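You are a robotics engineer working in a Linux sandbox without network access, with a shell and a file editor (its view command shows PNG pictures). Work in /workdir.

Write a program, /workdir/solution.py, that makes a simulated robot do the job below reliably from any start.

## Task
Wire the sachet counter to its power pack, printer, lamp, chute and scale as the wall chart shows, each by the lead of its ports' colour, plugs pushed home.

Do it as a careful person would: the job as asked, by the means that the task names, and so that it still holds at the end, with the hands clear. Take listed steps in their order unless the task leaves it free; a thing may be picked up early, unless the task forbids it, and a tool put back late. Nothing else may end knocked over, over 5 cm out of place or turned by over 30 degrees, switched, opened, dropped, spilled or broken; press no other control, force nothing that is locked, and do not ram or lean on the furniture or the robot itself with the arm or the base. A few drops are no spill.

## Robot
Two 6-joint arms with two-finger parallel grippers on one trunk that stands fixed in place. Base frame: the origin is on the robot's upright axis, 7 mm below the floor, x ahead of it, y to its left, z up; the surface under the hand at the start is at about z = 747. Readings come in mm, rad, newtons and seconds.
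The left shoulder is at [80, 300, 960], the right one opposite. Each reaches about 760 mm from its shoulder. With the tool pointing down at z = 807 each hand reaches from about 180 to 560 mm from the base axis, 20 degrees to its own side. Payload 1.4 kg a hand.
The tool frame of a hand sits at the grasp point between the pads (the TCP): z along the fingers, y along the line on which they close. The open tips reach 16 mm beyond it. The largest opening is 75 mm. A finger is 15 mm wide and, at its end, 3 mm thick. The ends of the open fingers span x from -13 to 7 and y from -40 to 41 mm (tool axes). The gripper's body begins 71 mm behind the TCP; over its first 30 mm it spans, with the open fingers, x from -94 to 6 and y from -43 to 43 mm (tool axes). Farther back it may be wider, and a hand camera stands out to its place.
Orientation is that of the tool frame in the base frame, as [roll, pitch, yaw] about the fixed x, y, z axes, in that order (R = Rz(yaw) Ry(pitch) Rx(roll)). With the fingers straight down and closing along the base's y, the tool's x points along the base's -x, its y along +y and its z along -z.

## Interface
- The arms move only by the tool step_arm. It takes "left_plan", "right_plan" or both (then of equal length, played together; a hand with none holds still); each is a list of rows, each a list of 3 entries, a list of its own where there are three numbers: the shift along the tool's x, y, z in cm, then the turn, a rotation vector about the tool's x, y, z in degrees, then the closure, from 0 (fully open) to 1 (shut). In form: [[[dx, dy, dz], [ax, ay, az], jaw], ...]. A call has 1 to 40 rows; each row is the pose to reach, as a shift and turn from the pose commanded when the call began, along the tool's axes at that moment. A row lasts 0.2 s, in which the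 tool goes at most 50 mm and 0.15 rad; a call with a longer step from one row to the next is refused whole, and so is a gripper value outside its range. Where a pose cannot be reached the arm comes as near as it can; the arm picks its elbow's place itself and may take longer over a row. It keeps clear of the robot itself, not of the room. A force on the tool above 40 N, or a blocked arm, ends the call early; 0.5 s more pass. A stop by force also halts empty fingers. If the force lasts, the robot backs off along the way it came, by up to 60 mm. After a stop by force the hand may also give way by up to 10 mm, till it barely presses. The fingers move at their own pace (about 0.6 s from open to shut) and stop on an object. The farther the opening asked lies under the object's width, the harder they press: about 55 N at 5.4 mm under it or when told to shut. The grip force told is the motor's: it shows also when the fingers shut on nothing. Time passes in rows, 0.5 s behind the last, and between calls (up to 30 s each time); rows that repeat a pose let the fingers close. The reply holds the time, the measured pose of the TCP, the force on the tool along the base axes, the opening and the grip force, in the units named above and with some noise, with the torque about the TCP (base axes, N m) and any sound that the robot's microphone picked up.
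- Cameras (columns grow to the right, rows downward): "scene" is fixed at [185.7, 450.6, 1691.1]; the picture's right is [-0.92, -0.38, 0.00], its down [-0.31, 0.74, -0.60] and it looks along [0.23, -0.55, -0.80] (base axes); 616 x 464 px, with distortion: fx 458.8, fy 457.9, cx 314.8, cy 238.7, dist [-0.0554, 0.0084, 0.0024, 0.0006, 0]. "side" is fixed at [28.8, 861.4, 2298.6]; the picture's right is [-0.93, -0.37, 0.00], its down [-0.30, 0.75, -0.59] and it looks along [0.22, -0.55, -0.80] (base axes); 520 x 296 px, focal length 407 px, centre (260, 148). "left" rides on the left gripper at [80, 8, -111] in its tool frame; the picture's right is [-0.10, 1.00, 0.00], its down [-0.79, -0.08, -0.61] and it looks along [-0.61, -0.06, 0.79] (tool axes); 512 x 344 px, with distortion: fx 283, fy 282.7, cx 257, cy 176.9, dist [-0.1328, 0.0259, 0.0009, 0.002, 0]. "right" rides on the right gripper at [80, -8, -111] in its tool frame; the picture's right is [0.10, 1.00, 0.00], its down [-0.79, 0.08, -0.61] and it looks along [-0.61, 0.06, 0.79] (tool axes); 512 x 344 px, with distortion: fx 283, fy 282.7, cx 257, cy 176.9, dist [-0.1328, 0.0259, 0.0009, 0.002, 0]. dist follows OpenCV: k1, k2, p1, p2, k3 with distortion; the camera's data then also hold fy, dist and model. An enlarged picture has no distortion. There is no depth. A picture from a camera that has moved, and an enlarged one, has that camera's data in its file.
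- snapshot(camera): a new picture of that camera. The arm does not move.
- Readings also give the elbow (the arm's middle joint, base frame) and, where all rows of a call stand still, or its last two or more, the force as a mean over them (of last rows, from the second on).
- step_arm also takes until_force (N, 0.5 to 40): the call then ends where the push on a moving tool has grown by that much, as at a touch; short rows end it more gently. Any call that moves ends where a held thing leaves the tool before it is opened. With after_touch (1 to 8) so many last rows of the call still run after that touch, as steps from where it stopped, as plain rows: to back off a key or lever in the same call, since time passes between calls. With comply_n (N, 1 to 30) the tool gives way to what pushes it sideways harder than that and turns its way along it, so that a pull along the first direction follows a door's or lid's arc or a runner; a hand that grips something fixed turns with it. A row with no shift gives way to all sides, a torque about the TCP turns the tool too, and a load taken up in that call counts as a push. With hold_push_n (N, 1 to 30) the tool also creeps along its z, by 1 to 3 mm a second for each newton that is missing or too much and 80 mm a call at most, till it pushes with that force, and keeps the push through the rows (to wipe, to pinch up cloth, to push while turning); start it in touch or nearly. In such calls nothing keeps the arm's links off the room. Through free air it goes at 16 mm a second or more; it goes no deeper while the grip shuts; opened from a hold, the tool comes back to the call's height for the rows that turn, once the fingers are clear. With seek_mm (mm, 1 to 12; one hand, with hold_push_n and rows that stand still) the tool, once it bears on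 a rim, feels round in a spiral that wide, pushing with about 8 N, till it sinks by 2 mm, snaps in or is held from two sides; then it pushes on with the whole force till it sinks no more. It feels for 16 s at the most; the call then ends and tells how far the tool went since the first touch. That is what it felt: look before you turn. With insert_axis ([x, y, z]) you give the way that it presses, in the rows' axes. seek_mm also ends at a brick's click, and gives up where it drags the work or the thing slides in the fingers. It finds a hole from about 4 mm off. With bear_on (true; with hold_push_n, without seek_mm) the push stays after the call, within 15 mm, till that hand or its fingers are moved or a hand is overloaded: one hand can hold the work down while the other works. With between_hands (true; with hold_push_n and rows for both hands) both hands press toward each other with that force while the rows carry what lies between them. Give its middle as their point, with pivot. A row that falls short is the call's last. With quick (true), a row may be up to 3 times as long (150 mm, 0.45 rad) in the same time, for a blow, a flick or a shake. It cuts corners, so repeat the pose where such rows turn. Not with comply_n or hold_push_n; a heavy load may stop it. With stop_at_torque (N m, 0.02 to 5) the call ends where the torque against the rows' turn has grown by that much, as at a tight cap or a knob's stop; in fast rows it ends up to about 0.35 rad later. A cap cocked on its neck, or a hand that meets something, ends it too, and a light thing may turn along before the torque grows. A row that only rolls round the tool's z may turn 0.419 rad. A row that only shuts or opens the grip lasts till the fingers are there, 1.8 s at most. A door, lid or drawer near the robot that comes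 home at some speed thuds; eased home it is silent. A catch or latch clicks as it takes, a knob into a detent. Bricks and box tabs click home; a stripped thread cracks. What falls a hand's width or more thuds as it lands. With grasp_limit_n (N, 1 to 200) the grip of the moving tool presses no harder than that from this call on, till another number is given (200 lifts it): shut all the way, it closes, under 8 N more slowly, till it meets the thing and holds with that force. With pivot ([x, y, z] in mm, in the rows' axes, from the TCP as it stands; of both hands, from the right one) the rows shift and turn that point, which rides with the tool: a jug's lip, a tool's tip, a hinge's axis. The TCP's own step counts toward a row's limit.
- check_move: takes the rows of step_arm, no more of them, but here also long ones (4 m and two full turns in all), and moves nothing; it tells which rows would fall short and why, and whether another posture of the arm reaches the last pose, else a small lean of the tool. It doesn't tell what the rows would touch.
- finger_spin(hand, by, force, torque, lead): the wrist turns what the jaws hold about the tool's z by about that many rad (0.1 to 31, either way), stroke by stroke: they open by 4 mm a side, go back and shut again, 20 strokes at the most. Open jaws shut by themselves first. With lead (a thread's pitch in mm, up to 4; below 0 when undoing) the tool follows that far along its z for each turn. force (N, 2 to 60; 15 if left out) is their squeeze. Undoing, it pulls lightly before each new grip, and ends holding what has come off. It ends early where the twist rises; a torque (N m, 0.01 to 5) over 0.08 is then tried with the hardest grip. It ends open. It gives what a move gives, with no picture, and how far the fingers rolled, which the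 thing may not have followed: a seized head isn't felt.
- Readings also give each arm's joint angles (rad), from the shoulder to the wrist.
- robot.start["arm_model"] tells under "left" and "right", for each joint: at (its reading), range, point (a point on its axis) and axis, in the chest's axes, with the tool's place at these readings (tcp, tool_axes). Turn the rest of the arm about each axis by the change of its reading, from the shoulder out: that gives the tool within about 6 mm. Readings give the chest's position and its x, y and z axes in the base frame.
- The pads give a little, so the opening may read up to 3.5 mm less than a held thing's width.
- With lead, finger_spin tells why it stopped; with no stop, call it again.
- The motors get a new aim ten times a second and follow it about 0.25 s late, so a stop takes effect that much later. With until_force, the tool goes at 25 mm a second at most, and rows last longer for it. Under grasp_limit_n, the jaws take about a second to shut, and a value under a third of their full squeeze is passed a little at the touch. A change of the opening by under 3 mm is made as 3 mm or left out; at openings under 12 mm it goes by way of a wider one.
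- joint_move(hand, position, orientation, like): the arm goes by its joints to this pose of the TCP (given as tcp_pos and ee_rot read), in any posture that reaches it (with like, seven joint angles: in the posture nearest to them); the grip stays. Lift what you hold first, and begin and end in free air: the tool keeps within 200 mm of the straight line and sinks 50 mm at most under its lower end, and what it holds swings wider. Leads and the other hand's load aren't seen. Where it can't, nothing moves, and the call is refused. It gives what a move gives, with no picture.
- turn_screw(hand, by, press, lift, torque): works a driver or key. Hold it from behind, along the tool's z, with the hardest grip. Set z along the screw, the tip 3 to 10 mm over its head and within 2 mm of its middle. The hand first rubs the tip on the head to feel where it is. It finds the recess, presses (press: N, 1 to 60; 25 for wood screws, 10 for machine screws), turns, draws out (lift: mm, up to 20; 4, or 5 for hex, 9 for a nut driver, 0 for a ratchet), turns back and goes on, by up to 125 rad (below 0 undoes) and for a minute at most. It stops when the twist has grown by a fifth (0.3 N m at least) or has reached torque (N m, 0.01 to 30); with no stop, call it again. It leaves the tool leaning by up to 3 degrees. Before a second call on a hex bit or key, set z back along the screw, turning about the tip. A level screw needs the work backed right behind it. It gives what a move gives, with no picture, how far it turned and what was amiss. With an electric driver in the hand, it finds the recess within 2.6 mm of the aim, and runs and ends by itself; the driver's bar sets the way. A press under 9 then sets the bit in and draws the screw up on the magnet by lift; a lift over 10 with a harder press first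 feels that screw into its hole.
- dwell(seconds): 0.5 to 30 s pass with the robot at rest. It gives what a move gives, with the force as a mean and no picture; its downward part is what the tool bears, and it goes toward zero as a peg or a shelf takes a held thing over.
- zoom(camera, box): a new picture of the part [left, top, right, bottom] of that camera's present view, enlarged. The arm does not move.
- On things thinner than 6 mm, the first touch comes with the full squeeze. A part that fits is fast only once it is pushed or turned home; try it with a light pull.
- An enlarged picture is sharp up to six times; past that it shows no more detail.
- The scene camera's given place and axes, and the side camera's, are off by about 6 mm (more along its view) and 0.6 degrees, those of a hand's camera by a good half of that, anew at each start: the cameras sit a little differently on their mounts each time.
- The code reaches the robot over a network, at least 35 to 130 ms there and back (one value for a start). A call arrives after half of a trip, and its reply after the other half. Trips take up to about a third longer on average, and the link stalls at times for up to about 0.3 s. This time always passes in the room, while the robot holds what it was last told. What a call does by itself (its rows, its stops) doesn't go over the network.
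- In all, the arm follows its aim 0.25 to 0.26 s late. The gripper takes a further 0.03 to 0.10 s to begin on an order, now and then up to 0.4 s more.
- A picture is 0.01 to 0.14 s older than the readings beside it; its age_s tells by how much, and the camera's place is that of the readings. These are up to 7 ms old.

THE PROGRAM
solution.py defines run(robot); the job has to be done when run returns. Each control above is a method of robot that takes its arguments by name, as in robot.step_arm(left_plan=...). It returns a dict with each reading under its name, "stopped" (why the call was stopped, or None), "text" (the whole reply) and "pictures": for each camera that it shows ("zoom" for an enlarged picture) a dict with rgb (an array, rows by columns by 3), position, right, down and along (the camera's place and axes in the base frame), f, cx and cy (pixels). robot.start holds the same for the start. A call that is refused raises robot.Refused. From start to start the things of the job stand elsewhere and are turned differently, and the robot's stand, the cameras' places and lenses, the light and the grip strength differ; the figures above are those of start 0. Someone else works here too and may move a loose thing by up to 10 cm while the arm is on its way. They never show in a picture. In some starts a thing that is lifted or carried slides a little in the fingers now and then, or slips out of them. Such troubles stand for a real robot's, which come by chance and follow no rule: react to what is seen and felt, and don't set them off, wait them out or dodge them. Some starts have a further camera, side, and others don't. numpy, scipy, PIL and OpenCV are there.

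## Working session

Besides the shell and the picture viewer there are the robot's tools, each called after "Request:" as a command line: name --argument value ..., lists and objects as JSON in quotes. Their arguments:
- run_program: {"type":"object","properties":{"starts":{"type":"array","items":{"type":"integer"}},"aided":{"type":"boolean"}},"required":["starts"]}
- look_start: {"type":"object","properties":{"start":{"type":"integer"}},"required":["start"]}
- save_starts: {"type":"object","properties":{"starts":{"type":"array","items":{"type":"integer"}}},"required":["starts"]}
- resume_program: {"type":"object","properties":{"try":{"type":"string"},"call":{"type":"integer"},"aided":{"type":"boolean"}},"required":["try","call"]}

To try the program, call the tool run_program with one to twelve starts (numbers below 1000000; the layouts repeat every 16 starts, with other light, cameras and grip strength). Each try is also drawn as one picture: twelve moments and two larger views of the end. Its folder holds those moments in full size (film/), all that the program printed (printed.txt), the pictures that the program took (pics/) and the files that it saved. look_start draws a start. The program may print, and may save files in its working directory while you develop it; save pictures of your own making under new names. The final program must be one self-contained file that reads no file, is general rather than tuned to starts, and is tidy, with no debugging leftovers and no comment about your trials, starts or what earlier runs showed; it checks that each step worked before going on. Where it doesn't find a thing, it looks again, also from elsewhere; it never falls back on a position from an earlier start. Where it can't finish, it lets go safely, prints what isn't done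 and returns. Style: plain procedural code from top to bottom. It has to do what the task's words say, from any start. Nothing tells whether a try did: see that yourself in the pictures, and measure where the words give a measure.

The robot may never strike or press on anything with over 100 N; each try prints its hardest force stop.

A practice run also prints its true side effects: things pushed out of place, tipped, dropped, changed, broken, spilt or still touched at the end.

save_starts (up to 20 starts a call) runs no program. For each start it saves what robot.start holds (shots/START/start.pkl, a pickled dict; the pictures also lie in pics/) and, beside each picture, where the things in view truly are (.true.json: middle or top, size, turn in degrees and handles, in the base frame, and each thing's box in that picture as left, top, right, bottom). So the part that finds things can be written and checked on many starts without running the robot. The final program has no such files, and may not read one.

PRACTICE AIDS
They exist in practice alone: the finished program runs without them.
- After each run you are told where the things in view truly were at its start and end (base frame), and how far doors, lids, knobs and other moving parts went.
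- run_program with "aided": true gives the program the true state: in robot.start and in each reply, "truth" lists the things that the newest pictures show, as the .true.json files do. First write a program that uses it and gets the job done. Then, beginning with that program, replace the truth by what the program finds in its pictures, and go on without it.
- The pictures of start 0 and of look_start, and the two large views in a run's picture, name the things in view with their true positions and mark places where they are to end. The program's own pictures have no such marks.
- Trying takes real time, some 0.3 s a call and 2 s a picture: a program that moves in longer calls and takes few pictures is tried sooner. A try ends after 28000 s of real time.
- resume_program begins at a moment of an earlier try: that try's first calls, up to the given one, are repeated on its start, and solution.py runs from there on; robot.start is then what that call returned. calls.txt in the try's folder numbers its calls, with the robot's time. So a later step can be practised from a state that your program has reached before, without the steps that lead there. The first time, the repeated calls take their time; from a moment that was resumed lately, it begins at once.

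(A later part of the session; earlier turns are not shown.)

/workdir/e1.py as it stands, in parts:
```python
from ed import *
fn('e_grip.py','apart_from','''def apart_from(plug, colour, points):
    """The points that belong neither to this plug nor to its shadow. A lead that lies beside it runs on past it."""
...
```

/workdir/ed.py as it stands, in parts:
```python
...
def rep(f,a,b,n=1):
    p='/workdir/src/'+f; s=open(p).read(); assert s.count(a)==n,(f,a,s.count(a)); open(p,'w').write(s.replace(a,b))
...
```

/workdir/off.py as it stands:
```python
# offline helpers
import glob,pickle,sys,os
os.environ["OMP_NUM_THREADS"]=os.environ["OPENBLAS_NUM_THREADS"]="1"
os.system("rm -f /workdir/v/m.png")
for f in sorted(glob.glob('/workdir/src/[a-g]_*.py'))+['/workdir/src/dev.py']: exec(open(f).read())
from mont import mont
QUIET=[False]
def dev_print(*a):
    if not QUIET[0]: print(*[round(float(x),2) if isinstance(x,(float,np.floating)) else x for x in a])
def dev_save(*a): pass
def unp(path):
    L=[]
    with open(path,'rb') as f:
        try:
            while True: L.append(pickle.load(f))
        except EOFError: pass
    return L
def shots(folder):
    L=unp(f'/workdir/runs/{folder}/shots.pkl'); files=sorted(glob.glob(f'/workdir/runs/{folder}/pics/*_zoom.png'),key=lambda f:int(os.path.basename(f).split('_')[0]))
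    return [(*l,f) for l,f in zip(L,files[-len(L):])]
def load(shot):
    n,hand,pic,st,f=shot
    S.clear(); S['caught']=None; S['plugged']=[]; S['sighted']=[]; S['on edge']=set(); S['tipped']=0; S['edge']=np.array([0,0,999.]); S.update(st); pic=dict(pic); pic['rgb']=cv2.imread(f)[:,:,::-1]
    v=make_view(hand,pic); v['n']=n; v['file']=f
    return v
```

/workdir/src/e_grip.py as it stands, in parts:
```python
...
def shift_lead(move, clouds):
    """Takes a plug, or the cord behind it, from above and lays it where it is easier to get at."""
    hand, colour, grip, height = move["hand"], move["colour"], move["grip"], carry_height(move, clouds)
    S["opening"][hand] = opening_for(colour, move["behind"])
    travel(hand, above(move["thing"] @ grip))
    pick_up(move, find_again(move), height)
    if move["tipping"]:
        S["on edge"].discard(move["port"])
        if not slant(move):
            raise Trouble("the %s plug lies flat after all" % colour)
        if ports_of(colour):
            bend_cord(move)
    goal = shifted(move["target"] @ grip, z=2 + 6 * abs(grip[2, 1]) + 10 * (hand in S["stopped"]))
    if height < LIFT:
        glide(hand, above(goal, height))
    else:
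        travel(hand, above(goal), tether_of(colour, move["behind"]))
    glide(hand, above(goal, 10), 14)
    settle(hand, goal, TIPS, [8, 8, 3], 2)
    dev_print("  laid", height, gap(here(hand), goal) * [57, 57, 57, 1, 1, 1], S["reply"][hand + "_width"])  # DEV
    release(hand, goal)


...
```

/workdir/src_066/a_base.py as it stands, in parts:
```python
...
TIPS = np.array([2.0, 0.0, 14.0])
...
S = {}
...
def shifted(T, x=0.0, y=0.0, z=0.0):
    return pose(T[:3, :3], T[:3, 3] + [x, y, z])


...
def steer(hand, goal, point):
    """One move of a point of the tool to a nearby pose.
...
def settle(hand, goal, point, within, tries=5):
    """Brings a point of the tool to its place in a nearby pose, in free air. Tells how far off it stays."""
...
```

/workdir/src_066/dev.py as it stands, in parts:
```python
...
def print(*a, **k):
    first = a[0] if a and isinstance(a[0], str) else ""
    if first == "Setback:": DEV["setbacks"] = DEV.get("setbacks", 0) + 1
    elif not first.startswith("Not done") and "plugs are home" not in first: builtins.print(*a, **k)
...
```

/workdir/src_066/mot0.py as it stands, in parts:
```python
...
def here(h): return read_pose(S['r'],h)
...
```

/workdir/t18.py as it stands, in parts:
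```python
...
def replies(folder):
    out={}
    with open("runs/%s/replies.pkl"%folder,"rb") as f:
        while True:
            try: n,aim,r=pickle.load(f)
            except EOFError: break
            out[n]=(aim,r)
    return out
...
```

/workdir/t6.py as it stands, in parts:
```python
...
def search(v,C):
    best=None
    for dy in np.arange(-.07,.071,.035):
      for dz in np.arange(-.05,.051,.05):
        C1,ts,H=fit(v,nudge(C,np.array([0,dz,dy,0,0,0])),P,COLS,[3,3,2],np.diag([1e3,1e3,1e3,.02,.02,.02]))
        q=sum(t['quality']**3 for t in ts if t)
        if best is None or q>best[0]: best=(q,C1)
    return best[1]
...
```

View /workdir/v/m.png

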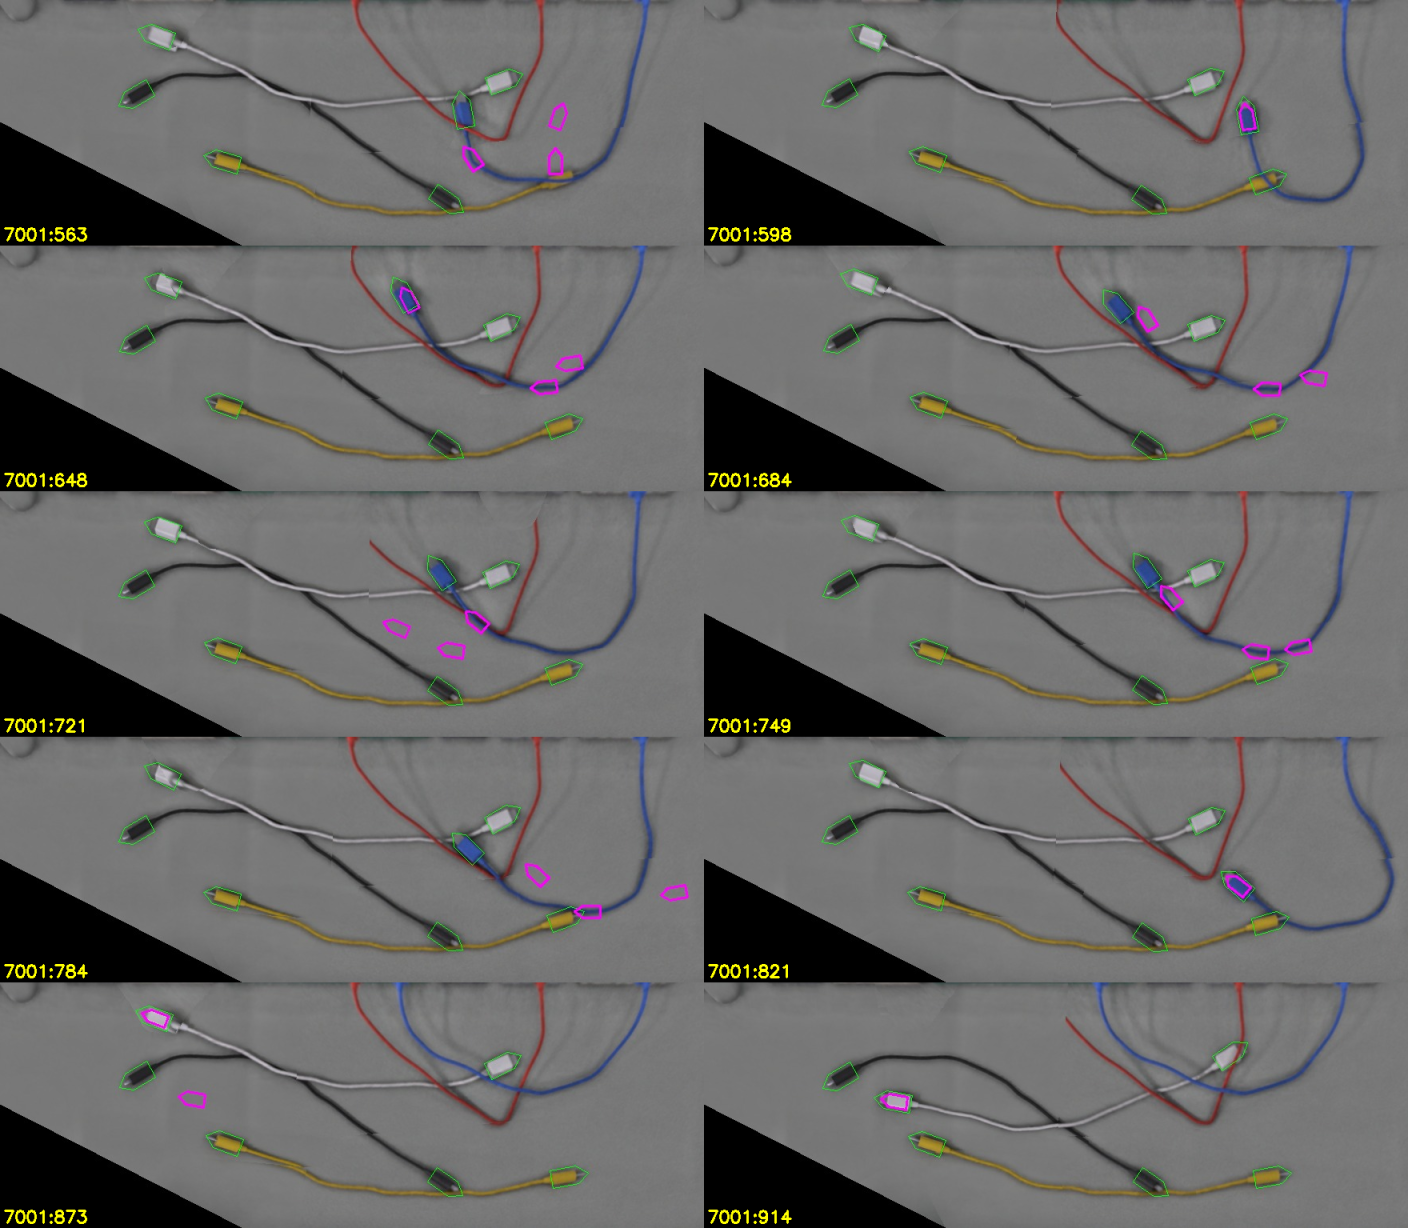

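```bash
cd /workdir && python3 - <<E
exec(open('off.py').read())
for n,aim,r in unp('runs/068_start7001/replies.pkl'):
    if 879<=n<=892: print(n,r['t'],r['left_tcp_pos'],r['left_wrist_force'],r['left_width'],r['left_gripper_force'],np.round(r['left_joint angles'],2) if 'left_joint angles' in r else '')
E
sed -n 140,600p src/a_base.py
```

```text
879 1070.9 [438.8, 335.7, 776.2] [1.1, -0.4, -0.4] 29.0 0.1 [-0.04  0.41  0.    2.37 -0.07  1.44 -1.84]
880 1072.5 [441.2, 333.9, 761.7] [-2.3, 0.5, 3.8] 29.0 0.2 [-0.04  0.47  0.    2.37 -0.13  1.44 -1.84]
881 1073.3 [441.2, 334.0, 761.5] [-2.9, -0.4, 5.1] 29.0 0.3 [-0.03  0.47  0.    2.37 -0.13  1.45 -1.83]
882 1074.4 [440.2, 335.4, 760.9] [-0.3, -0.8, 2.4] 28.8 0.1 [-0.04  0.47  0.    2.37 -0.13  1.44 -1.83]
883 1075.8 [441.3, 335.2, 761.6] [-3.1, -0.8, 7.5] 17.6 60.2 [-0.04  0.47  0.    2.37 -0.12  1.44 -1.84]
884 1077.6 [421.7, 340.8, 818.9] [0.3, -0.3, -1.6] 16.4 59.7 [-0.06  0.22  0.    2.39  0.12  1.44 -1.85]
886 1079.6 [325.3, 288.6, 822.0] [2.2, 0.3, 0.3] 16.4 60.2 [ 0.22 -0.1   0.    2.7   0.12  1.6  -1.43]
887 1081.0 [341.7, 286.2, 771.6] [-1.5, 0.6, 0.7] 16.4 60.7 [ 0.22  0.21  0.    2.72 -0.21  1.6  -1.43]
888 1082.4 [345.4, 287.3, 763.1] [-5.4, -2.5, 13.6] 16.4 60.1 [ 0.22  0.26  0.    2.72 -0.28  1.61 -1.43]
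889 1083.2 [343.6, 287.6, 760.7] [-0.8, -0.8, 3.3] 29.4 0.1 [ 0.22  0.28  0.    2.72 -0.28  1.61 -1.44]
890 1084.2 [340.8, 288.2, 777.2] [0.8, -0.2, -0.4] 29.4 0.0 [ 0.22  0.18  0.    2.72 -0.18  1.61 -1.44]
891 1085.6 [327.7, 289.3, 822.0] [2.2, -0.3, -0.8] 60.3 0.0 [ 0.22 -0.1   0.    2.71  0.1   1.61 -1.43]
    return pose(turn("z", np.radians(heading)) @ turn("y", np.pi - np.radians(pitch)), place)


def wrap(degrees):
    return (degrees + 180) % 360 - 180


def bearing(vectors):
    return np.degrees(np.arctan2(vectors[..., 1], vectors[..., 0]))


def box_distance(y, z, half_y, half_z, radius):
    u, v = np.abs(y) - half_y + radius, np.abs(z) - half_z + radius
    return np.hypot(np.maximum(u, 0), np.maximum(v, 0)) + np.minimum(np.maximum(u, v), 0) - radius


# ---------------------------------------------------------------- the arms

def forward(hand, q):
    s = SIDE[hand]
    swing = turn("z", -s * q[0])
    angles = np.array([q[1], q[1] + q[2] - FOREARM_BEND, q[1] + q[2] + q[3]])
    links = np.array([UPPER_ARM, FOREARM, WRIST_LINK])
    wrist = swing @ [20 + links @ np.sin(angles), 0, links @ np.cos(angles)]
    R = swing @ turn("y", angles[2]) @ turn("x", -s * (q[4] - np.pi / 2)) @ turn("z", -s * q[5])
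    return pose(R, wrist + [60, 300 * s, 960] - R @ WRIST)


def inverse(hand, T):
    """The joint angles for a base-frame pose; beyond the reach, the elbow comes out straight."""
    s = SIDE[hand]
    wrist = apply(T, WRIST) - [60, 300 * s, 960]
    swing = np.arctan2(wrist[1], wrist[0])
    R = turn("z", -swing) @ T[:3, :3]
    lean = np.arctan2(R[0, 2], R[2, 2]) % (2 * np.pi)
    x = np.hypot(wrist[0], wrist[1]) - 20 - WRIST_LINK * np.sin(lean)
    z = wrist[2] - WRIST_LINK * np.cos(lean)
    bend = np.arccos(np.clip((x * x + z * z - UPPER_ARM ** 2 - FOREARM ** 2) / (2 * UPPER_ARM * FOREARM), -1, 1))
    upper = np.arctan2(x, z) - np.arctan2(FOREARM * np.sin(bend), UPPER_ARM + FOREARM * np.cos(bend))
    return np.array([-s * swing, upper, bend + FOREARM_BEND, lean - upper - bend - FOREARM_BEND,
                     np.pi / 2 + s * np.arcsin(R[1, 2]), -s * np.arctan2(R[1, 0], R[1, 1])])


def joint_room(q):
    return min((q - JOINT_MIN).min(), (JOINT_MAX - q).min())


def read_pose(hand):
    reply = S["reply"]
    return pose(Rotation.from_euler("xyz", reply[hand + "_ee_rot"]).as_matrix(), reply[hand + "_tcp_pos"])


def read_joints(hand):
    return inverse(hand, read_pose(hand))


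def bench_in_base(cal):
    return pose(turn("z", cal[0]), cal[1:4])


def sag(q):
    """How far the arm's own weight bends it beyond the readings."""
    upper, fore, lean = q[1], q[1] + q[2] - FOREARM_BEND, q[1] + q[2] + q[3]
    wrist = np.sin(lean) * (1 + np.sin(q[4])) / 2 - 0.2 * np.cos(lean)
    elbow = 0.3 * wrist + np.sin(fore)
    return np.array([0, 0.0055 * (elbow + 1.5 * np.sin(upper)), 0.0055 * elbow, 0.008 * wrist, 0, 0])


def true_pose(hand, q, cal=None, slack=0.0):
    """Where the tool is in the bench frame when the joints read q."""
    cal = S["cal"] if cal is None else cal
    own = cal[HAND_AT[hand]:]
    q = q + own[:6] + sag(q)
    q[0] -= own[9] * slack
    return inv(bench_in_base(cal)) @ forward(hand, q)


def joints_for(hand, T):
    """The readings at which the tool is at the bench-frame pose T."""
    q = inverse(hand, bench_in_base(S["cal"]) @ T) - S["cal"][HAND_AT[hand]:][:6]
    return q - sag(q)


def slopes(hand, q, point):
    """How the tool turns, and how a point of it moves, with each joint."""
    offset = pose(np.eye(3), point)
    T = true_pose(hand, q) @ offset
    return np.array([gap(true_pose(hand, q + 1e-5 * step) @ offset, T) / 1e-5 for step in np.eye(6)]).T


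def here(hand):
    q = read_joints(hand)
    lag = S["aim"][hand] - q
    return true_pose(hand, q - GIVE * (lag - np.clip(lag, -FRICTION, FRICTION)), slack=S["slack"][hand])


def camera_mount(hand, cal=None):
    """The camera in the tool frame."""
    own = (S["cal"] if cal is None else cal)[HAND_AT[hand]:]
    R, tip = cv2.Rodrigues(own[6:9].copy())[0], np.array([FINGER_TIP[0], 0, FINGER_TIP[2]])
    return pose(R, tip - R @ tip) @ S["mount"][hand]


def take_reply(reply):
    before = {hand: read_joints(hand)[0] for hand in SIDE}
    S["reply"] = reply
    S["snaps"] += "snap" in reply["text"]
    if reply["stopped"]:
        S["stopped"].update(SIDE)
    if "pop" in reply["text"]:
        S["snapped"], S["suspect"] = dict.fromkeys(S["snapped"], OUT_AFTER_POP), list(S["plugged"])
    for hand in SIDE:
        moved = read_joints(hand)[0] - before[hand]
        S["slack"][hand] = np.clip(S["slack"][hand] + moved / 0.003, -1, 1)
    dev_reply(reply)  # DEV


def rows_for(hand, path):
    start, rows, spin = inv(forward(hand, S["aim"][hand])), [], np.zeros(3)
    for q in path:
        step = gap(start @ forward(hand, q), np.eye(4))
        spin = step[:3] if step[:3] @ spin > -1 else step[:3] * (1 - 2 * np.pi / np.linalg.norm(step[:3]))
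        rows.append([list(step[3:] / 10), list(np.degrees(spin)), 1 - S["opening"][hand] / OPEN])
    return rows


def play(hand, path):
    """Sends the arm through a list of joint aims; tells whether it went through them all."""
    for first in range(0, len(path), 20):
        part = path[first:first + 20]
        reply = S["robot"].step_arm(**{hand + "_plan": rows_for(hand, part)})
        S["aim"][hand] = part[-1]
        take_reply(reply)
        if S["reply"]["stopped"] or "out of reach" in S["reply"]["text"]:
            S["aim"][hand] = read_joints(hand)
            S["stopped"].add(hand)
            return False
    return True


def go(hand, path):
    if min(joint_room(q) for q in path) < -0.01 or not play(hand, path):
        raise Trouble("the %s arm did not get through" % hand)


def between(hand, q0, q1, mm=25.0, rad=0.11):
    """Rows from q0 to q1, straight in the joints."""
    count = 1
    while True:
        path = [q0 + (q1 - q0) * k / count for k in range(count + 1)]
        poses = [forward(hand, q) for q in path]
        steps = np.array([gap(b, a) for a, b in zip(poses, poses[1:])])
        excess = max(np.linalg.norm(steps[:, 3:], axis=1).max() / mm, np.linalg.norm(steps[:, :3], axis=1).max() / rad)
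        if excess <= 1:
            return path[1:]
        count = int(count * excess) + 1


def straight(hand, start, goal, mm=25.0, rad=0.11):
    """Rows along a straight line between two bench-frame poses."""
    step = gap(goal, start)
    count = int(max(np.linalg.norm(step[3:]) / mm, np.linalg.norm(step[:3]) / rad)) + 1
    return [joints_for(hand, nudge(start, step * k / count)) for k in range(1, count + 1)]


def glide(hand, goal, mm=25.0):
    go(hand, straight(hand, true_pose(hand, S["aim"][hand]), goal, mm))


def steer(hand, goal, point):
    """One move of a point of the tool to a nearby pose.

    A joint sticks until its aim is well ahead and then jumps, so each one either stays or makes
    at least that jump. How far the joints trail their aims is learnt on the way.
    """
    q, offset, weight = read_joints(hand), pose(np.eye(3), point), np.array([45, 45, 45, 1, 1, 1])
    J, miss = weight[:, None] * slopes(hand, q, point), weight * gap(goal @ offset, here(hand) @ offset)
    scatter = (0.25 * FRICTION * np.linalg.norm(J, axis=0)) ** 2
    options = []
    for moving in list(itertools.product((0, 1), repeat=6))[1:]:
        step = np.linalg.lstsq(J * moving, miss, rcond=None)[0]
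        options.append(np.sign(step) * np.maximum(np.abs(step), 0.7 * FRICTION) * moving)
    step = min(options, key=lambda step: np.sum((J @ step - miss) ** 2) + scatter @ (step != 0))
    sides, trail = ((step > 0).astype(int), np.arange(6)), S["trail"][hand]
    aim = q + step + np.sign(step) * trail[sides]
    go(hand, between(hand, S["aim"][hand], aim, max(4.0, np.linalg.norm(miss[3:]) / 5)))
    lag = np.clip((aim - read_joints(hand)) * np.sign(step), 0.3 * FRICTION, 2.2 * FRICTION)
    dev_print("    steer", (step * 1000).round(), ((read_joints(hand) - q) * 1000).round(), gap(here(hand) @ offset, goal @ offset) * [57, 57, 57, 1, 1, 1])  # DEV
    return sides, (lag - trail[sides]) * (step != 0)


def settle(hand, goal, point, within, tries=5):
    """Brings a point of the tool to its place in a nearby pose, in free air. Tells how far off it stays."""
    for _ in range(tries):
        if np.linalg.norm((apply(goal, point) - apply(here(hand), point)) / within) < 1:
            break
        sides, surprise = steer(hand, goal, point)
        S["trail"][hand][sides] += 0.3 * surprise
    return apply(here(hand), point) - apply(goal, point)


def press(hand, T, point, force, rows=2):
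    """Strains the joints so that the tool keeps the pose T while a point of it presses with a force, in N."""
    q = joints_for(hand, T)
    strain = (1 + GIVE) * (slopes(hand, q, point)[3:].T @ force) / STIFFNESS
    aim = q + strain * STRAIN / max(STRAIN, np.abs(strain).max())
    return play(hand, between(hand, S["aim"][hand], aim, 18.0) + [aim] * rows)


def relax(hand):
    """Takes most of the strain off the joints and leaves the tool where it is."""
    go(hand, between(hand, S["aim"][hand], 0.15 * S["aim"][hand] + 0.85 * read_joints(hand)))


def press_harder(hand, force):
    """Lets the robot itself raise the push towards the devices, beyond what strained joints may give."""
    forwards = true_pose(hand, S["aim"][hand])[0, :3]
    rows = rows_for(hand, [S["aim"][hand]] * 15)
    take_reply(S["robot"].step_arm(**{hand + "_plan": rows}, hold_push_n=force, insert_axis=list(forwards)))
    if S["reply"]["stopped"]:
        S["aim"][hand] = read_joints(hand)
    S["stopped"].add(hand)


def felt_push(hand):
    return -(turn("z", -S["cal"][0]) @ S["reply"][hand + "_wrist_force"])[0]


def set_fingers(hand, opening):
    S["opening"][hand] = opening
    play(hand, [S["aim"][hand]] * 2)
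    return S["reply"][hand + "_width"]
```

```bash
cd /workdir && python3 - <<'E'
exec(open('off.py').read())
import re
rows=[]
for f in sorted(glob.glob('runs/06[4568]_start*/log.txt')):
    R={n:r for n,aim,r in unp(f.replace('log.txt','replies.pkl'))}
    for l in open(f):
        if ' MOVE ' in l: hand=l.split()[2]; mv=l
        if '  laid' in l:
            n=int(re.match(r'\[.*?\|(\d+)\]',l).group(1))
            if n in R and n+1 in R: rows.append((R[n][hand+'_wrist_force'][2],R[n+1][hand+'_wrist_force'][2],bool(R[n+1]['stopped']),f[5:18],n,re.search(r'behind \S+',mv).group(0),re.search(r'grip \[.*?\]',mv).group(0)))
print(len(rows),np.percentile([r[0] for r in rows],[50,75,90,95,99]))
for r in sorted(rows,reverse=True)[:14]: print(r)
E
```

```text
398 [1.6  3.3  5.1  6.11 8.1 ]
(13.6, 3.3, True, '068_start7001', 888, 'behind 0', 'grip [-0.  -0.4 -0.9]')
(10.2, 1.7, False, '066_start6002', 410, 'behind 180.0', 'grip [-0.3  0.  -1. ]')
(9.1, 8.3, False, '064_start5001', 478, 'behind 0', 'grip [-0.  -0.4 -0.9]')
(8.1, 8.2, False, '066_start6002', 1243, 'behind 0', 'grip [ 0.  0. -1.]')
(8.1, -0.2, False, '064_start5006', 463, 'behind 0', 'grip [ 0.3 -0.  -1. ]')
(8.0, -0.1, False, '064_start5007', 616, 'behind 150.0', 'grip [-0.  0. -1.]')
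(7.6, 3.4, False, '066_start6012', 866, 'behind 180.0', 'grip [ 0.3  0.  -1. ]')
(7.2, 7.9, False, '066_start6002', 1405, 'behind 0', 'grip [ 0.  0. -1.]')
(7.2, 5.1, False, '065_start5028', 709, 'behind 120.0', 'grip [ 0.3  0.  -1. ]')
(7.2, 0.4, False, '065_start5028', 301, 'behind 0', 'grip [ 0.   0.4 -0.9]')
(7.2, -0.2, False, '064_start5006', 566, 'behind 45.0', 'grip [ 0.  0. -1.]')
(7.0, 1.7, False, '068_start7006', 469, 'behind 0', 'grip [ 0.3 -0.  -1. ]')
(7.0, 0.6, False, '064_start5007', 705, 'behind 45.0', 'grip [ 0.  0. -1.]')
(6.9, 2.6, False, '065_start5010', 571, 'behind 90.0', 'grip [ 0.3  0.  -1. ]')
```

```bash
cd /workdir && python3 - <<'E'
from ed import *
rep('e_grip.py','''    settle(hand, goal, TIPS, [8, 8, 3], 2)
''','''    settle(hand, goal, TIPS, [8, 8, 3], 2)
    if S["reply"][hand + "_wrist_force"][2] > 9:
        steer(hand, shifted(here(hand), z=4), TIPS)
''')
E
cat src/b_cal.py
```

```text
# ---------------------------------------------------------------- pictures

def project(view, camera, points):
    local = (np.asarray(points) - camera[:3, 3]) @ camera[:3, :3]
    return view["centre"] + view["f"] * local[..., :2] / np.maximum(local[..., 2:], 1.0)


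def sample(image, pixels):
    pixels = np.clip(pixels, -1e4, 1e4).astype(np.float32)
    if pixels.ndim == 2:
        return cv2.remap(image, pixels[None], None, cv2.INTER_LINEAR)[0]
    return cv2.remap(image, pixels, None, cv2.INTER_LINEAR)


def disc(radius):
    return cv2.getStructuringElement(cv2.MORPH_ELLIPSE, (2 * int(radius) + 1,) * 2)


def cover(view, camera, solids, margin):
    """A mask of the pixels that lie within margin of any of these convex solids."""
    mask = np.zeros(view["image"].shape[:2], np.uint8)
    for points in solids:
        depth = (np.asarray(points) - camera[:3, 3]) @ camera[:3, 2]
        if depth.min() > 10:
            hull = cv2.convexHull(np.round(project(view, camera, points)).astype(np.int32))
            cv2.fillConvexPoly(mask, hull, 1)
            cv2.polylines(mask, [hull], True, 1, 1 + int(2 * margin * view["f"] / depth.mean()))
    return mask


def finger_solids(opening):
    solids = [[[x, s * (opening / 2 + y), z] for z, front, thick in pair for x in (front, 6.5) for y in (0, thick)]
              for s in (-1, 1) for pair in zip(FINGER, FINGER[1:])]
    return solids + [list(itertools.product((-94, 6.5), (-45, 45), (-64, -100)))]


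def look(hand, box=WIDE):
    """A picture from the hand's camera, with the camera's place in the bench frame."""
    picture = S["robot"].zoom(camera=hand, box=[int(edge) for edge in box])["pictures"]["zoom"]
    dev_picture(hand, picture)  # DEV
    return make_view(hand, picture)


def given_camera(picture):
    u, _, vt = np.linalg.svd(np.array([picture["right"], picture["down"], picture["along"]]).T)
    return pose(u @ vt, picture["position"])


def make_view(hand, picture):
    view = {"hand": hand, "image": picture["rgb"].astype(np.float32), "f": picture["f"],
            "centre": np.array([picture["cx"], picture["cy"]]), "slack": S["slack"][hand],
            "q": inverse(hand, given_camera(picture) @ inv(S["given mount"][hand]))}
    view["camera"] = view_camera(view, S["cal"])
    fingers = cover(view, camera_mount(hand), finger_solids(S["reply"][hand + "_width"]), 1.2)
    view["free"] = (1 - fingers).astype(np.float32)
    return view


def view_camera(view, cal):
    return true_pose(view["hand"], view["q"], cal, view["slack"]) @ camera_mount(view["hand"], cal)


def look_at(hand, point, reach):
    """An enlarged picture that shows at least reach mm around a bench-frame point."""
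    lens = S["lens"][hand]
    local = apply(inv(here(hand) @ camera_mount(hand)), point)
    ray = local[:2] / max(local[2], 1.0)
    middle = np.array([lens["cx"], lens["cy"]]) + lens["f"] * ray * (1 + lens["dist"][0] * min(ray @ ray, 1.0))
    size = np.array(lens["rgb"].shape[1::-1])
    half = size * min(0.5, lens["f"] * reach / max(local[2], 1.0) / size[1])
    middle = np.clip(middle, half, size - half)
    return look(hand, np.r_[middle - half, middle + half])


def colourness(image, colour):
    """A measure that is higher on things of this colour than around them."""
    r, g, b = np.moveaxis(image + 8, -1, 0)
    mean = (r + g + b) / 3
    if colour == "white":
        return np.log(np.minimum(np.minimum(r, g), b))
    if colour == "black":
        return -np.log(np.maximum(np.maximum(r, g), b))
    return {"red": r - g, "blue": b - (r + 2 * g) / 3, "yellow": np.minimum(r, g) - b}[colour] / mean


# ---------------------------------------------------------------- calibration

def find_finger_tips(view, brightness, mount, opening):
    y, z = np.meshgrid(np.arange(-20, 20, 0.125), np.arange(-32, 28, 0.125))
    ky, kz = np.meshgrid(np.arange(-40, 41) * 0.125, np.arange(-40, 41) * 0.125)
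    inside = ((np.abs(ky) < 0.5) & (kz < -0.9)).astype(np.uint8)
    outside = ((np.abs(np.hypot(ky, kz + 1) - 3.2) < 0.3) & (kz > -1.5)).astype(np.uint8)
    tips = []
    for s in (-1, 1):
        grid = np.dstack([0 * y + FINGER_TIP[0], s * (opening / 2 + FINGER_TIP[1] + y), FINGER_TIP[2] + z])
        pixels = project(view, mount, grid)
        patch = cv2.GaussianBlur(sample(brightness, pixels), (0, 0), 1.2)
        light, dark = cv2.erode(patch, outside, borderValue=0), cv2.dilate(patch, inside, borderValue=255)
        at = np.unravel_index(np.argmax(light - dark), patch.shape)
        if light[at] < 1.3 * dark[at]:
            return None
        tip = (np.abs(y - y[at]) < 2.5) & (np.abs(z - z[at]) < 2.2) & (patch < (light[at] + dark[at]) / 2)
        end = np.nonzero(tip.sum(1) >= 5)[0].max()
        tips.append(pixels[end, round(np.nonzero(tip[end - 5:end])[1].mean())])
    return np.array(tips)


def calibrate_mount(hand):
    """Finds how the camera sits on the hand from where it sees the open fingertips."""
    given, pictures = S["given mount"][hand], []
    S["opening"][hand] = OPEN
    for y, pitch in ((300, 5), (220, 0), (260, 50), (330, 60), (180, 10)):
        goal = inverse(hand, tool(0, pitch, [280 + pitch, y * SIDE[hand], 950 + pitch]))
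        play(hand, between(hand, S["aim"][hand], goal) + [goal])
        view = look(hand, (130, 62, 382, 232))
        pictures.append(view["image"].max(2) / np.percentile(view["image"], 80) * 120)
        opening = S["reply"][hand + "_width"]
        tips = find_finger_tips(view, np.max(pictures, 0), given, opening) if len(pictures) > 1 else None
        if tips is not None:
            points = [[FINGER_TIP[0], s * (opening / 2 + FINGER_TIP[1]), FINGER_TIP[2]] for s in (-1, 1)]
            fit = least_squares(lambda x: np.r_[3 * (project(view, nudge(given, x), points) - tips).ravel(),
                                                x / [0.004, 0.004, 0.004, 4, 4, 4]], np.zeros(6), x_scale="jac")
            dev_print("mount", hand, fit.x, fit.cost)  # DEV
            if fit.cost < 15:
                S["mount"][hand] = nudge(given, fit.x)
                return
    raise Trouble("the %s camera does not show its fingertips" % hand)


def port_place(port, cal=None):
    """Ports 0 to 4 are the counter's, 5 to 9 those of the devices, both in the order of COLOURS."""
    return np.array([0.0, (S["cal"] if cal is None else cal)[PORT_Y + port], 0.0])


def match_plate(view, camera, place, colour, blur):
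    """Compares the picture with a port's plate. Gives the normal equations for the camera's nudge."""
    sight = place - camera[:3, 3]
    depth = sight @ camera[:3, 2]
    if depth < 30 or sight[0] < 0.4 * np.linalg.norm(sight):
        return None
    pixel = depth / view["f"]
    step = max(0.3, 0.6 * pixel, 0.4 * blur)
    count = int((PLATE + 2.2 + blur) / step)
    y, z = np.meshgrid(np.arange(-count, count + 1) * step, np.arange(-count, count + 1) * step)
    points = place + np.dstack([0 * y, y, z])
    pixels = project(view, camera, points)
    seen = sample(view["free"], pixels) > 0.99
    if seen.mean() < 0.2:
        return None
    patch = sample(view["image"], pixels)
    if blur:
        share = cv2.GaussianBlur(seen.astype(np.float32), (0, 0), blur / step)
        patch = cv2.GaussianBlur(patch * seen[..., None], (0, 0), blur / step) / np.maximum(share, 1e-3)[..., None]
    soft = np.sqrt(blur ** 2 + (0.9 * pixel) ** 2 + 0.2 ** 2)
    rim, hole = box_distance(y, z, PLATE, PLATE, 1.6) / soft, box_distance(y, z, *HOLE[colour]) / soft
    thin = min(1, 0.3 / soft)
    shapes = np.dstack([ndtr(-rim), thin * np.exp(-rim ** 2 / 2), ndtr(-hole), thin * np.exp(-hole ** 2 / 2)])
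    along_z, along_y = (part[seen] for part in np.gradient(shapes, step, axis=(0, 1)))
    basis = np.dstack([shapes, 1 + 0 * y, y / 100, z / 100])[seen]
    patch, rays, weight = patch[seen], points[seen] - camera[:3, 3], np.ones(seen.sum())
    for _ in range(3):
        ridge = np.diag([1, 1, 1, 1, 0, 1, 1]) * 2e-4 * len(basis)
        solver = np.linalg.inv(basis.T @ (basis * weight[:, None]) + ridge) @ (basis.T * weight)
        paints = solver @ patch
        rest = patch - basis @ paints
        error = np.linalg.norm(rest, axis=1)
        scale = max(3 * np.median(error), 0.15 * np.linalg.norm(paints[:4], axis=1).max(), 1.0)
        weight = 1 / (1 + (error / scale) ** 2) ** 2
    H, b = np.zeros((6, 6)), np.zeros(6)
    for channel in range(3):
        gy, gz = along_y @ paints[:4, channel], along_z @ paints[:4, channel]
        slope = np.c_[-(gy * rays[:, 1] + gz * rays[:, 2]) / rays[:, 0], gy, gz]
        J = np.c_[np.cross(rays, slope), slope]
        J -= basis @ (solver @ J)
        H += J.T @ (J * weight[:, None])
        b += J.T @ (weight * rest[:, channel])
    signal = (basis[:, :4] @ paints[:4]).var(0).sum()
    noise = (weight * error ** 2).sum() / weight.sum()
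    trust = step ** 2 / ((noise + 4) * 12 * soft ** 2)
    trust /= 1 + trust * (H[4, 4] + H[5, 5]) / 2 * (0.08 + 0.1 * pixel) ** 2
    return {"H": H * trust, "b": b * trust, "quality": signal / (signal + np.mean(error ** 2)),
            "seen": seen.mean(), "paint": paints[0] + paints[4]}


def find_counter(view):
    """The camera's rough place in the bench frame, from the counter's three coloured plates."""
    hsv = cv2.cvtColor(cv2.GaussianBlur(view["image"], (0, 0), 0.8) / 255, cv2.COLOR_RGB2HSV)
    blobs = []
    for hue in HUE.values():
        mask = (np.abs(wrap(hsv[..., 0] - hue)) < 22) & (hsv[..., 1] > 0.42) & (view["free"] > 0)
        outlines = cv2.findContours(mask.astype(np.uint8), cv2.RETR_EXTERNAL, cv2.CHAIN_APPROX_NONE)[0]
        solid = [cv2.moments(o) for o in outlines if cv2.contourArea(o) > max(50, 0.85 * cv2.contourArea(cv2.convexHull(o)))]
        blobs.append([(m["m10"] / m["m00"], m["m01"] / m["m00"], np.sqrt(m["m00"])) for m in solid])
    best, best_camera = 3.0, None
    for trio in map(np.array, itertools.product(*blobs)):
        pixels, spacing = trio[:, :2], np.linalg.norm(trio[0, :2] - trio[2, :2]) / 2
        if np.linalg.norm(pixels[1] - pixels.mean(0)) > 0.1 * spacing or not 1.3 < spacing / trio[1, 2] < 2.5:
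            continue
        ray = np.r_[(pixels[0] - view["centre"]), view["f"]] * PORT_PITCH / spacing
        guess = pose(view["camera"][:3, :3], -view["camera"][:3, :3] @ ray)
        places, spread = [port_place(port) for port in (2, 3, 4)], np.array([0.1, 0.05, 0.2, 100, 100, 100])
        fit = least_squares(lambda x: np.r_[3 * (project(view, nudge(guess, x), places) - pixels).ravel(), x / spread],
                            np.zeros(6), x_scale="jac")
        camera = nudge(guess, fit.x)
        for blur in (3, 2, 2, 1, 1, 0):
            plates = [match_plate(view, camera, port_place(port), COLOURS[port], blur) for port in range(blur > 1, 5)]
            plates = [plate for plate in plates if plate]
            H = np.diag(spread ** -2) + sum(plate["H"] for plate in plates)
            camera = nudge(camera, np.linalg.solve(H, sum(plate["b"] for plate in plates) - gap(camera, guess) / spread ** 2))
        quality = sum(plate["quality"] for plate in plates)
        if quality > best:
            best, best_camera = quality, camera
    return best_camera


def camera_slopes(view, cal):
    """How the view's camera moves with each entry of the calibration."""
    camera, slopes = view_camera(view, cal), np.zeros((6, len(cal)))
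    for entry in [*range(4), *range(HAND_AT[view["hand"]], HAND_AT[view["hand"]] + 10)]:
        slopes[:, entry] = gap(view_camera(view, cal + 1e-5 * np.eye(len(cal))[entry]), camera) / 1e-5
    return slopes


def learn_camera(view, camera):
    """Takes a roughly known place of the camera into the calibration."""
    cal, noise = S["cal"], np.diag([0.01, 0.01, 0.01, 3.0, 3.0, 3.0]) ** 2
    for _ in range(4):
        J = camera_slopes(view, cal)
        gain = S["doubt"] @ J.T @ np.linalg.inv(J @ S["doubt"] @ J.T + noise)
        cal = S["cal"] + gain @ (gap(camera, view_camera(view, cal)) + J @ (cal - S["cal"]))
    S["cal"], S["doubt"] = cal, S["doubt"] - gain @ J @ S["doubt"]
    view["camera"] = camera


def aim_at_plates(view, ports, reach=22):
    """Turns the view's camera so that the coloured plates fall roughly where they are seen."""
    y, z = np.meshgrid(np.arange(-reach - 19.0, reach + 20), np.arange(-reach - 19.0, reach + 20))
    total, used = np.zeros(y.shape), []
    for port in ports:
        pixels = project(view, view["camera"], port_place(port) + np.dstack([0 * y, y, z]))
        if COLOURS[port % 5] in HUE and sample(view["free"], pixels).mean() > 0.7:
            patch = np.clip(colourness(sample(view["image"], pixels), COLOURS[port % 5]), 0.2, 0.7)
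            total += cv2.blur(patch, (27, 27)) - cv2.blur(patch, (39, 39))
            used.append(port_place(port))
    if used:
        row, column = np.unravel_index(np.argmax(total[19:-19, 19:-19]), (2 * reach + 1,) * 2)
        wanted = np.mean(used, 0) - view["camera"][:3, 3]
        seen = wanted + [0, column - reach, row - reach]
        view["camera"] = nudge(view["camera"], np.r_[np.cross(seen, wanted) / (wanted @ wanted), 0, 0, 0])


def learn_plates(view):
    """Fits the view to the plates found so far and takes the result into the calibration."""
    size = len(PRIOR)
    prior = np.diag(np.r_[np.zeros(size), np.array([0.002, 0.004, 0.002, 0.5, 0.5, 0.7]) ** -2])
    prior[:size, :size] = np.linalg.inv(S["doubt"])
    J = np.c_[camera_slopes(view, S["cal"]), np.eye(6)]
    expected, camera, change = view_camera(view, S["cal"]), view["camera"], np.zeros(size + 6)
    for blur in (4, 3, 2, 1, 0, 0):
        H, b, good = prior.copy(), np.zeros(size + 6), 0
        for port in S["found"]:
            plate = match_plate(view, camera, port_place(port, S["cal"] + change[:size]), COLOURS[port % 5], blur)
            if plate and plate["seen"] > 0.5 and plate["quality"] > (0.3 if blur else 0.65) and (port % 5 or blur < 3):
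                A, now = J.copy(), gap(camera, expected)
                A[4, PORT_Y + port] -= 1
                now[4] -= change[PORT_Y + port]
                H += A.T @ plate["H"] @ A
                b += A.T @ (plate["b"] + plate["H"] @ now)
                good += 1
        change = np.linalg.solve(H, b)
        camera = nudge(expected, J @ change)
    dev_print("learn", view["hand"], good, round(change @ prior @ change, 1), J @ change * [57, 57, 57, 1, 1, 1])  # DEV
    if good < 2 or change @ prior @ change > 60:
        return False
    S["cal"], S["doubt"] = S["cal"] + change[:size], np.linalg.inv(H)[:size, :size]
    view["camera"] = camera
    return True


def find_device_ports(view):
    """Looks along the row, on both sides of the counter, for the plates that are still missing."""
    ys = np.arange(-520.0, 521.0)
    y, z = np.meshgrid(ys, np.arange(-18.0, 19.0))
    pixels = project(view, view["camera"], np.dstack([0 * y, y, z]))
    strip, free = sample(view["image"], pixels), sample(view["free"], pixels)
    usable = (cv2.blur(free, (37, 37))[18] > 0.97) & (np.abs(ys) > 2.7 * PORT_PITCH)
    usable &= np.abs(ys - view["camera"][1, 3]) < -0.9 * view["camera"][0, 3]
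    for port in sorted(set(range(5, 10)) - set(S["found"])):
        colour = COLOURS[port - 5]
        measure = colourness(strip, colour)
        score = np.where(usable, (cv2.blur(measure, (27, 27)) - cv2.blur(measure, (37, 37)))[18], -1)
        if colour == "white":
            score = np.where(usable, (cv2.blur(measure, (23, 15)) - cv2.blur(measure, (13, 5)))[18], -1)
        for _ in range(3):
            if score.max() <= 0:
                break
            place = np.array([0, ys[np.argmax(score)], 0])
            score[np.abs(ys - place[1]) < 15] = -1
            for blur in (2, 1, 1, 0, 0):
                plate = match_plate(view, view["camera"], place, colour, blur)
                if not plate:
                    break
                place[1:] -= np.linalg.solve(plate["H"][4:, 4:] + 0.1 * np.eye(2), plate["b"][4:])
            if plate and plate["quality"] > 0.75 and abs(place[2]) < 3 and name_colour(plate["paint"]) == colour:
                S["cal"][PORT_Y + port] = place[1]
                S["found"].append(port)
                dev_print("port", colour, place, plate["quality"])  # DEV
                break


def name_colour(rgb):
    hue, saturation, value = cv2.cvtColor(np.float32(np.clip(rgb, 1, 255) / 255)[None, None], cv2.COLOR_RGB2HSV)[0, 0]
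    if saturation > 0.45 and value > 0.15:
        return min(HUE, key=lambda colour: abs(wrap(hue - HUE[colour])))
    return "white" if value > 0.35 else "black"


def view_row(hand, x, y, z, heading, pitch):
    """Learns from one more view of the row of ports, if the arm has room. y and heading count towards the hand's own side."""
    goal = tool(heading * SIDE[hand], pitch, [x, y * SIDE[hand], z])
    if room_at(hand, goal, 10.0) >= 8:
        travel(hand, goal)
        view = look(hand)
        aim_at_plates(view, S["found"])
        if learn_plates(view):
            find_device_ports(view)


def calibrate_arm(hand):
    """Finds the counter, then looks at the row of ports from many sides."""
    s = SIDE[hand]
    S["opening"][hand] = 10.0
    for y, heading, pitch in ((90, 0, 45), (60, -25, 45), (160, 15, 45), (0, 0, 38), (120, -10, 52)):
        goal = inverse(hand, tool(heading * s, pitch, [330, y * s, 930]))
        play(hand, between(hand, S["aim"][hand], goal) + [goal])
        view = look(hand)
        camera = find_counter(view)
        if camera is not None:
            learn_camera(view, camera)
            if learn_plates(view):
                break
    else:
        raise Trouble("the %s camera does not find the counter" % hand)
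    find_device_ports(view)
    tour = [(-130, -60, 90, 0, 40), (-75, -70, 50, 0, 52), (-130, -90, 75, 40, 40), (-130, 30, 75, 35, 30),
            (-75, 70, 50, 0, 52), (-130, 150, 75, -40, 45), (-130, 200, 80, 0, 45), (-75, 240, 50, 0, 52),
            (-130, 200, 75, 35, 45), (-140, 310, 90, -30, 30), (-130, 290, 80, 0, 45)]
    for stop in tour:
        view_row(hand, *stop)


def find_missing_ports():
    """Looks again, from other places, for device ports that have not been seen yet."""
    for hand, x, y in itertools.product(SIDE, (-150, -110), (170, 220, 270, 320)):
        if len(S["found"]) < 10:
            make_way_for(hand)
            view_row(hand, x, y, 85, 10, 42)
    if len(S["found"]) < 10:
        raise Trouble("a device's port is nowhere to be seen")
```

```bash
cd /workdir && cat src/c_plan.py; cat final.py lint.py
```

```text
# ---------------------------------------------------------------- moving about

def hand_points(hand, opening):
    """Balls (x, y, z, radius) in the tool frame that outline the hand, its camera and its wrist."""
    balls = [[x, s * (opening / 2 + thick), z, 0] for z, front, thick in FINGER for x in (front, 6.5) for s in (-1, 1)]
    balls += [[x, y, z, 0] for x in (-94, 6.5) for y in (-44, 44) for z in (-70, -100)]
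    return np.array(balls + [[87, 8 * SIDE[hand], -120, 18], [*WRIST, 36]])


def arm_balls(hand, q, opening):
    """The middles, in the base frame, and the radii of balls that outline the hand, the wrist's motors and the elbow."""
    balls, T = hand_points(hand, opening), forward(hand, q)
    link = turn("z", -SIDE[hand] * q[0]) @ turn("y", q[1] + q[2] + q[3])
    motors = apply(T, WRIST) + np.array([[-62, 0, 0], [0, 0, -WRIST_LINK]]) @ link.T
    elbow = turn("z", -SIDE[hand] * q[0]) @ [20 + UPPER_ARM * np.sin(q[1]), 0, UPPER_ARM * np.cos(q[1])] + [60, 300 * SIDE[hand], 960]
    return np.vstack([apply(T, balls[:, :3]), motors, elbow]), np.append(balls[:, 3], [36, 42, 50])


def to_trunk(points, radius):
    shelf = np.maximum(points[:, 0] - TRUNK_FRONT, np.abs(points[:, 2] - TRUNK_MIDDLE) - TRUNK_HALF)
    shoulder = np.maximum(np.hypot(points[:, 0] - 60, np.abs(points[:, 1]) - 300) - 46, points[:, 2] - 1000)
    return (np.minimum(shelf, shoulder) - radius).min()


def clearance(hand, q, opening):
    """The least distance of the hand and wrist from the room and from the trunk, which the robot avoids by its readings."""
    points, radius = arm_balls(hand, q + S["cal"][HAND_AT[hand]:][:6], opening)
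    x, y, z = apply(inv(bench_in_base(S["cal"])), points).T
    ports = [port_place(port)[1] for port in S["found"]]
    room = min((np.maximum(-x, z - 220) - radius).min(), to_trunk(points, radius), to_trunk(*arm_balls(hand, q, opening)) - 5)
    room = min(room, (z - TABLE - radius)[radius > 0].min())
    if len(ports) == 10:
        weights = np.max([WEIGHTS[0] - x, max(ports) + WEIGHTS[1] - y, z - TABLE - 70], axis=0)
        room = min(room, (weights - radius).min(), (y - min(ports) + 175 - radius).min())
    return room


def room_at(hand, T, opening):
    """The clearance at a pose, in mm; the room left to the joints' ends counts at 200 mm a radian."""
    q = joints_for(hand, T)
    room = 200 * joint_room(q)
    return room if room < 0 else min(room, clearance(hand, q, opening))


def lowest(hand, T):
    balls = hand_points(hand, 20.0)
    return (apply(T, balls[:, :3])[:, 2] - balls[:, 3]).min()


def distance_to(T, opening, points):
    """How far bench-frame points stay from the fingers, and from the gap between them, at the pose T."""
    x, y, z = apply(inv(T), points).T
    depth, front, thick = np.array(FINGER[::-1]).T
    sides = [x - 6.5, 0.67 * (np.interp(z, depth, front) - x), np.abs(y) - opening / 2 - np.interp(z, depth, thick), z - 16]
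    return np.max(sides, axis=0)


def allowed(hand, path):
    """Asks the robot whether the arm would get through these joint aims."""
    rows = rows_for(hand, path[::-1 - len(path) // 40][::-1])
    text = S["robot"].check_move(**{hand + "_plan": rows})["text"]
    dev_check(hand, path, text)  # DEV
    return "fall short" not in text


def find_way(hand, q0, q1, tether):
    """Rows from q0 to q1 that keep the hand clear, above the plugs and within a cord's reach, or None."""
    start, goal, opening = true_pose(hand, q0), true_pose(hand, q1), max(S["opening"][hand], 17.0)

    def margins(q):
        T = true_pose(hand, q)
        slack = tether[1] - np.linalg.norm(T[:3, 3] - tether[0]) if tether else 0
        return np.array([200 * joint_room(q) - 4, clearance(hand, q, opening) - 15, lowest(hand, T) - 20, slack])

    need = np.minimum(0, np.minimum(margins(q0), margins(q1))) - 2
    swept = between(hand, q0, q1, 22.0, 0.1)
    shares = np.arange(1, len(swept) + 1) / len(swept)
    bows = [0, 0, 0], None, [0, 0, 35], [-35, 0, 0], [-35, 0, 35], [35, 0, 0], [-70, 0, 35], [0, 0, 80], [70, 0, 0], [35, 0, 130]
    for least, bow in itertools.product((need, np.minimum(need, [0, -12, 0, 0])), bows):
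        path = swept
        if bow is not None:
            places = [start[:3, 3] * (1 - t) + goal[:3, 3] * t + np.sin(np.pi * t) * np.array(bow) for t in shares]
            path = [joints_for(hand, pose(true_pose(hand, q)[:3, :3], place)) for q, place in zip(swept, places)]
        if all((margins(q) > least).all() for q in path) and allowed(hand, path):
            return [q for a, b in zip([q0] + path, path) for q in between(hand, a, b, 35.0, 0.14)]
    return None


def travel(hand, goal, tether=None):
    path = find_way(hand, S["aim"][hand], joints_for(hand, goal), tether)
    if path is None:
        raise Trouble("no clear way for the %s arm" % hand)
    go(hand, path + path[-1:])


def best_pose(hand, poses, need=8):
    """The first of these poses that leaves the arm enough room, or else the roomiest."""
    return max(poses, key=lambda T: min(need, room_at(hand, T, S["opening"][hand])))


def park_joints(hand):
    return inverse(hand, tool(0, 25, [270, 345 * SIDE[hand], 1060]))


def reset_aim(hand):
    """Commands the parked pose outright, since a stop leaves the commands of both arms at places that are not told."""
    parked = forward(hand, park_joints(hand))
    take_reply(S["robot"].joint_move(hand=hand, position=list(parked[:3, 3]),
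                                     orientation=list(Rotation.from_matrix(parked[:3, :3]).as_euler("xyz"))))
    S["aim"][hand] = park_joints(hand)
    S["stopped"].discard(hand)


def is_parked(hand):
    return np.abs(S["aim"][hand] - park_joints(hand)).max() < 0.05


def park(hand):
    """Takes an arm out of the way. Where no way is found, the robot picks its own."""
    if not is_parked(hand):
        path = find_way(hand, S["aim"][hand], park_joints(hand), None)
        if path:
            go(hand, path + path[-1:])
    if hand in S["stopped"] or not is_parked(hand):
        reset_aim(hand)


def make_way_for(hand):
    """Parks the other arm, and this one too if it has been stopped."""
    for arm in SIDE:
        if arm != hand or arm in S["stopped"]:
            park(arm)


def get_ready(robot):
    """Draws both arms back from the work and calibrates them."""
    S.clear()
    S.update(robot=robot, reply=robot.start, found=list(range(5)), doubt=np.diag(PRIOR ** 2), cal=np.zeros(len(PRIOR)),
             plugged=[], snapped={}, suspect=[], snaps=0, surveys=0, idle=0, tried=[], sighted=[], stopped=set(),
             edge=np.array([0, 0, np.inf]), slack=dict.fromkeys(SIDE, 0.0), opening=dict.fromkeys(SIDE, OPEN))
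    S["cal"][PORT_Y:PORT_Y + 5] = PORT_PITCH * np.arange(2, -3, -1)
    S["lens"] = {hand: robot.start["pictures"][hand] for hand in SIDE}
    S["given mount"] = {hand: inv(read_pose(hand)) @ given_camera(S["lens"][hand]) for hand in SIDE}
    S["mount"] = dict(S["given mount"])
    S["on edge"] = set()
    S["trail"] = {hand: 0.85 * np.array([FRICTION, FRICTION]) for hand in SIDE}
    S["aim"] = {hand: read_joints(hand) for hand in SIDE}
    for hand in SIDE:
        start = read_pose(hand)
        back = inverse(hand, shifted(start, x=min(0, 290 - start[0, 3]), z=np.clip(980 - start[2, 3], -10, 80)))
        play(hand, between(hand, S["aim"][hand], back) + between(hand, back, park_joints(hand)))
        reset_aim(hand)
    for hand in SIDE:
        calibrate_mount(hand)
        calibrate_arm(hand)
        park(hand)
    find_missing_ports()
    dev_print("cal", S["cal"][:14], np.degrees(S["cal"][14:24]), np.degrees(S["cal"][24:]))  # DEV


import glob,re
s=''.join(open(f).read()+'\n\n' for f in sorted(glob.glob('/workdir/src/[a-f]_*.py')))
s=''.join(l for l in s.splitlines(True) if not l.rstrip().endswith('# DEV'))
s=re.sub(r'\n{4,}','\n\n\n',s).rstrip()+'\n'
assert 'dev_' not in s and 'DEV\n' not in s and 'truth' not in s
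open('/workdir/solution.py','w').write(s); print(len(s.splitlines()),'lines; longest',max(map(len,s.splitlines())))
import ast,builtins,sys
src=open(sys.argv[1] if len(sys.argv)>1 else 'solution.py').read(); tree=ast.parse(src)
top=set(dir(builtins)); defs=set()
for n in tree.body:
    if isinstance(n,(ast.FunctionDef,ast.ClassDef)): defs.add(n.name)
    elif isinstance(n,(ast.Import,ast.ImportFrom)): defs|={(a.asname or a.name).split('.')[0] for a in n.names}
    else: defs|={x.id for x in ast.walk(n) if isinstance(x,ast.Name) and isinstance(x.ctx,ast.Store)}
used={x.id for x in ast.walk(tree) if isinstance(x,ast.Name) and isinstance(x.ctx,ast.Load)}
for n in tree.body:
    if isinstance(n,ast.FunctionDef):
        loc={x.id for x in ast.walk(n) if isinstance(x,ast.Name) and isinstance(x.ctx,ast.Store)}|{x.arg for x in ast.walk(n) if isinstance(x,ast.arg)}|{x.name for x in ast.walk(n) if isinstance(x,(ast.FunctionDef,ast.ExceptHandler))}
        ld={x.id for x in ast.walk(n) if isinstance(x,ast.Name) and isinstance(x.ctx,ast.Load)}
        if ld-loc-defs-top: print('undefined in',n.name,ld-loc-defs-top)
        un={v for v in loc-ld-{n.name,None,'_'}}
        if un and not n.name.startswith('dev'): print('unused in',n.name,un)
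print('unused',{d for d in defs-used if not d.startswith('dev')})
```

```bash
cd /workdir && cat src/[a-f]_*.py src/dev.py > solution.py; python3 lint.py; cp -r src src_069
```

```text
unused {'time'}
```

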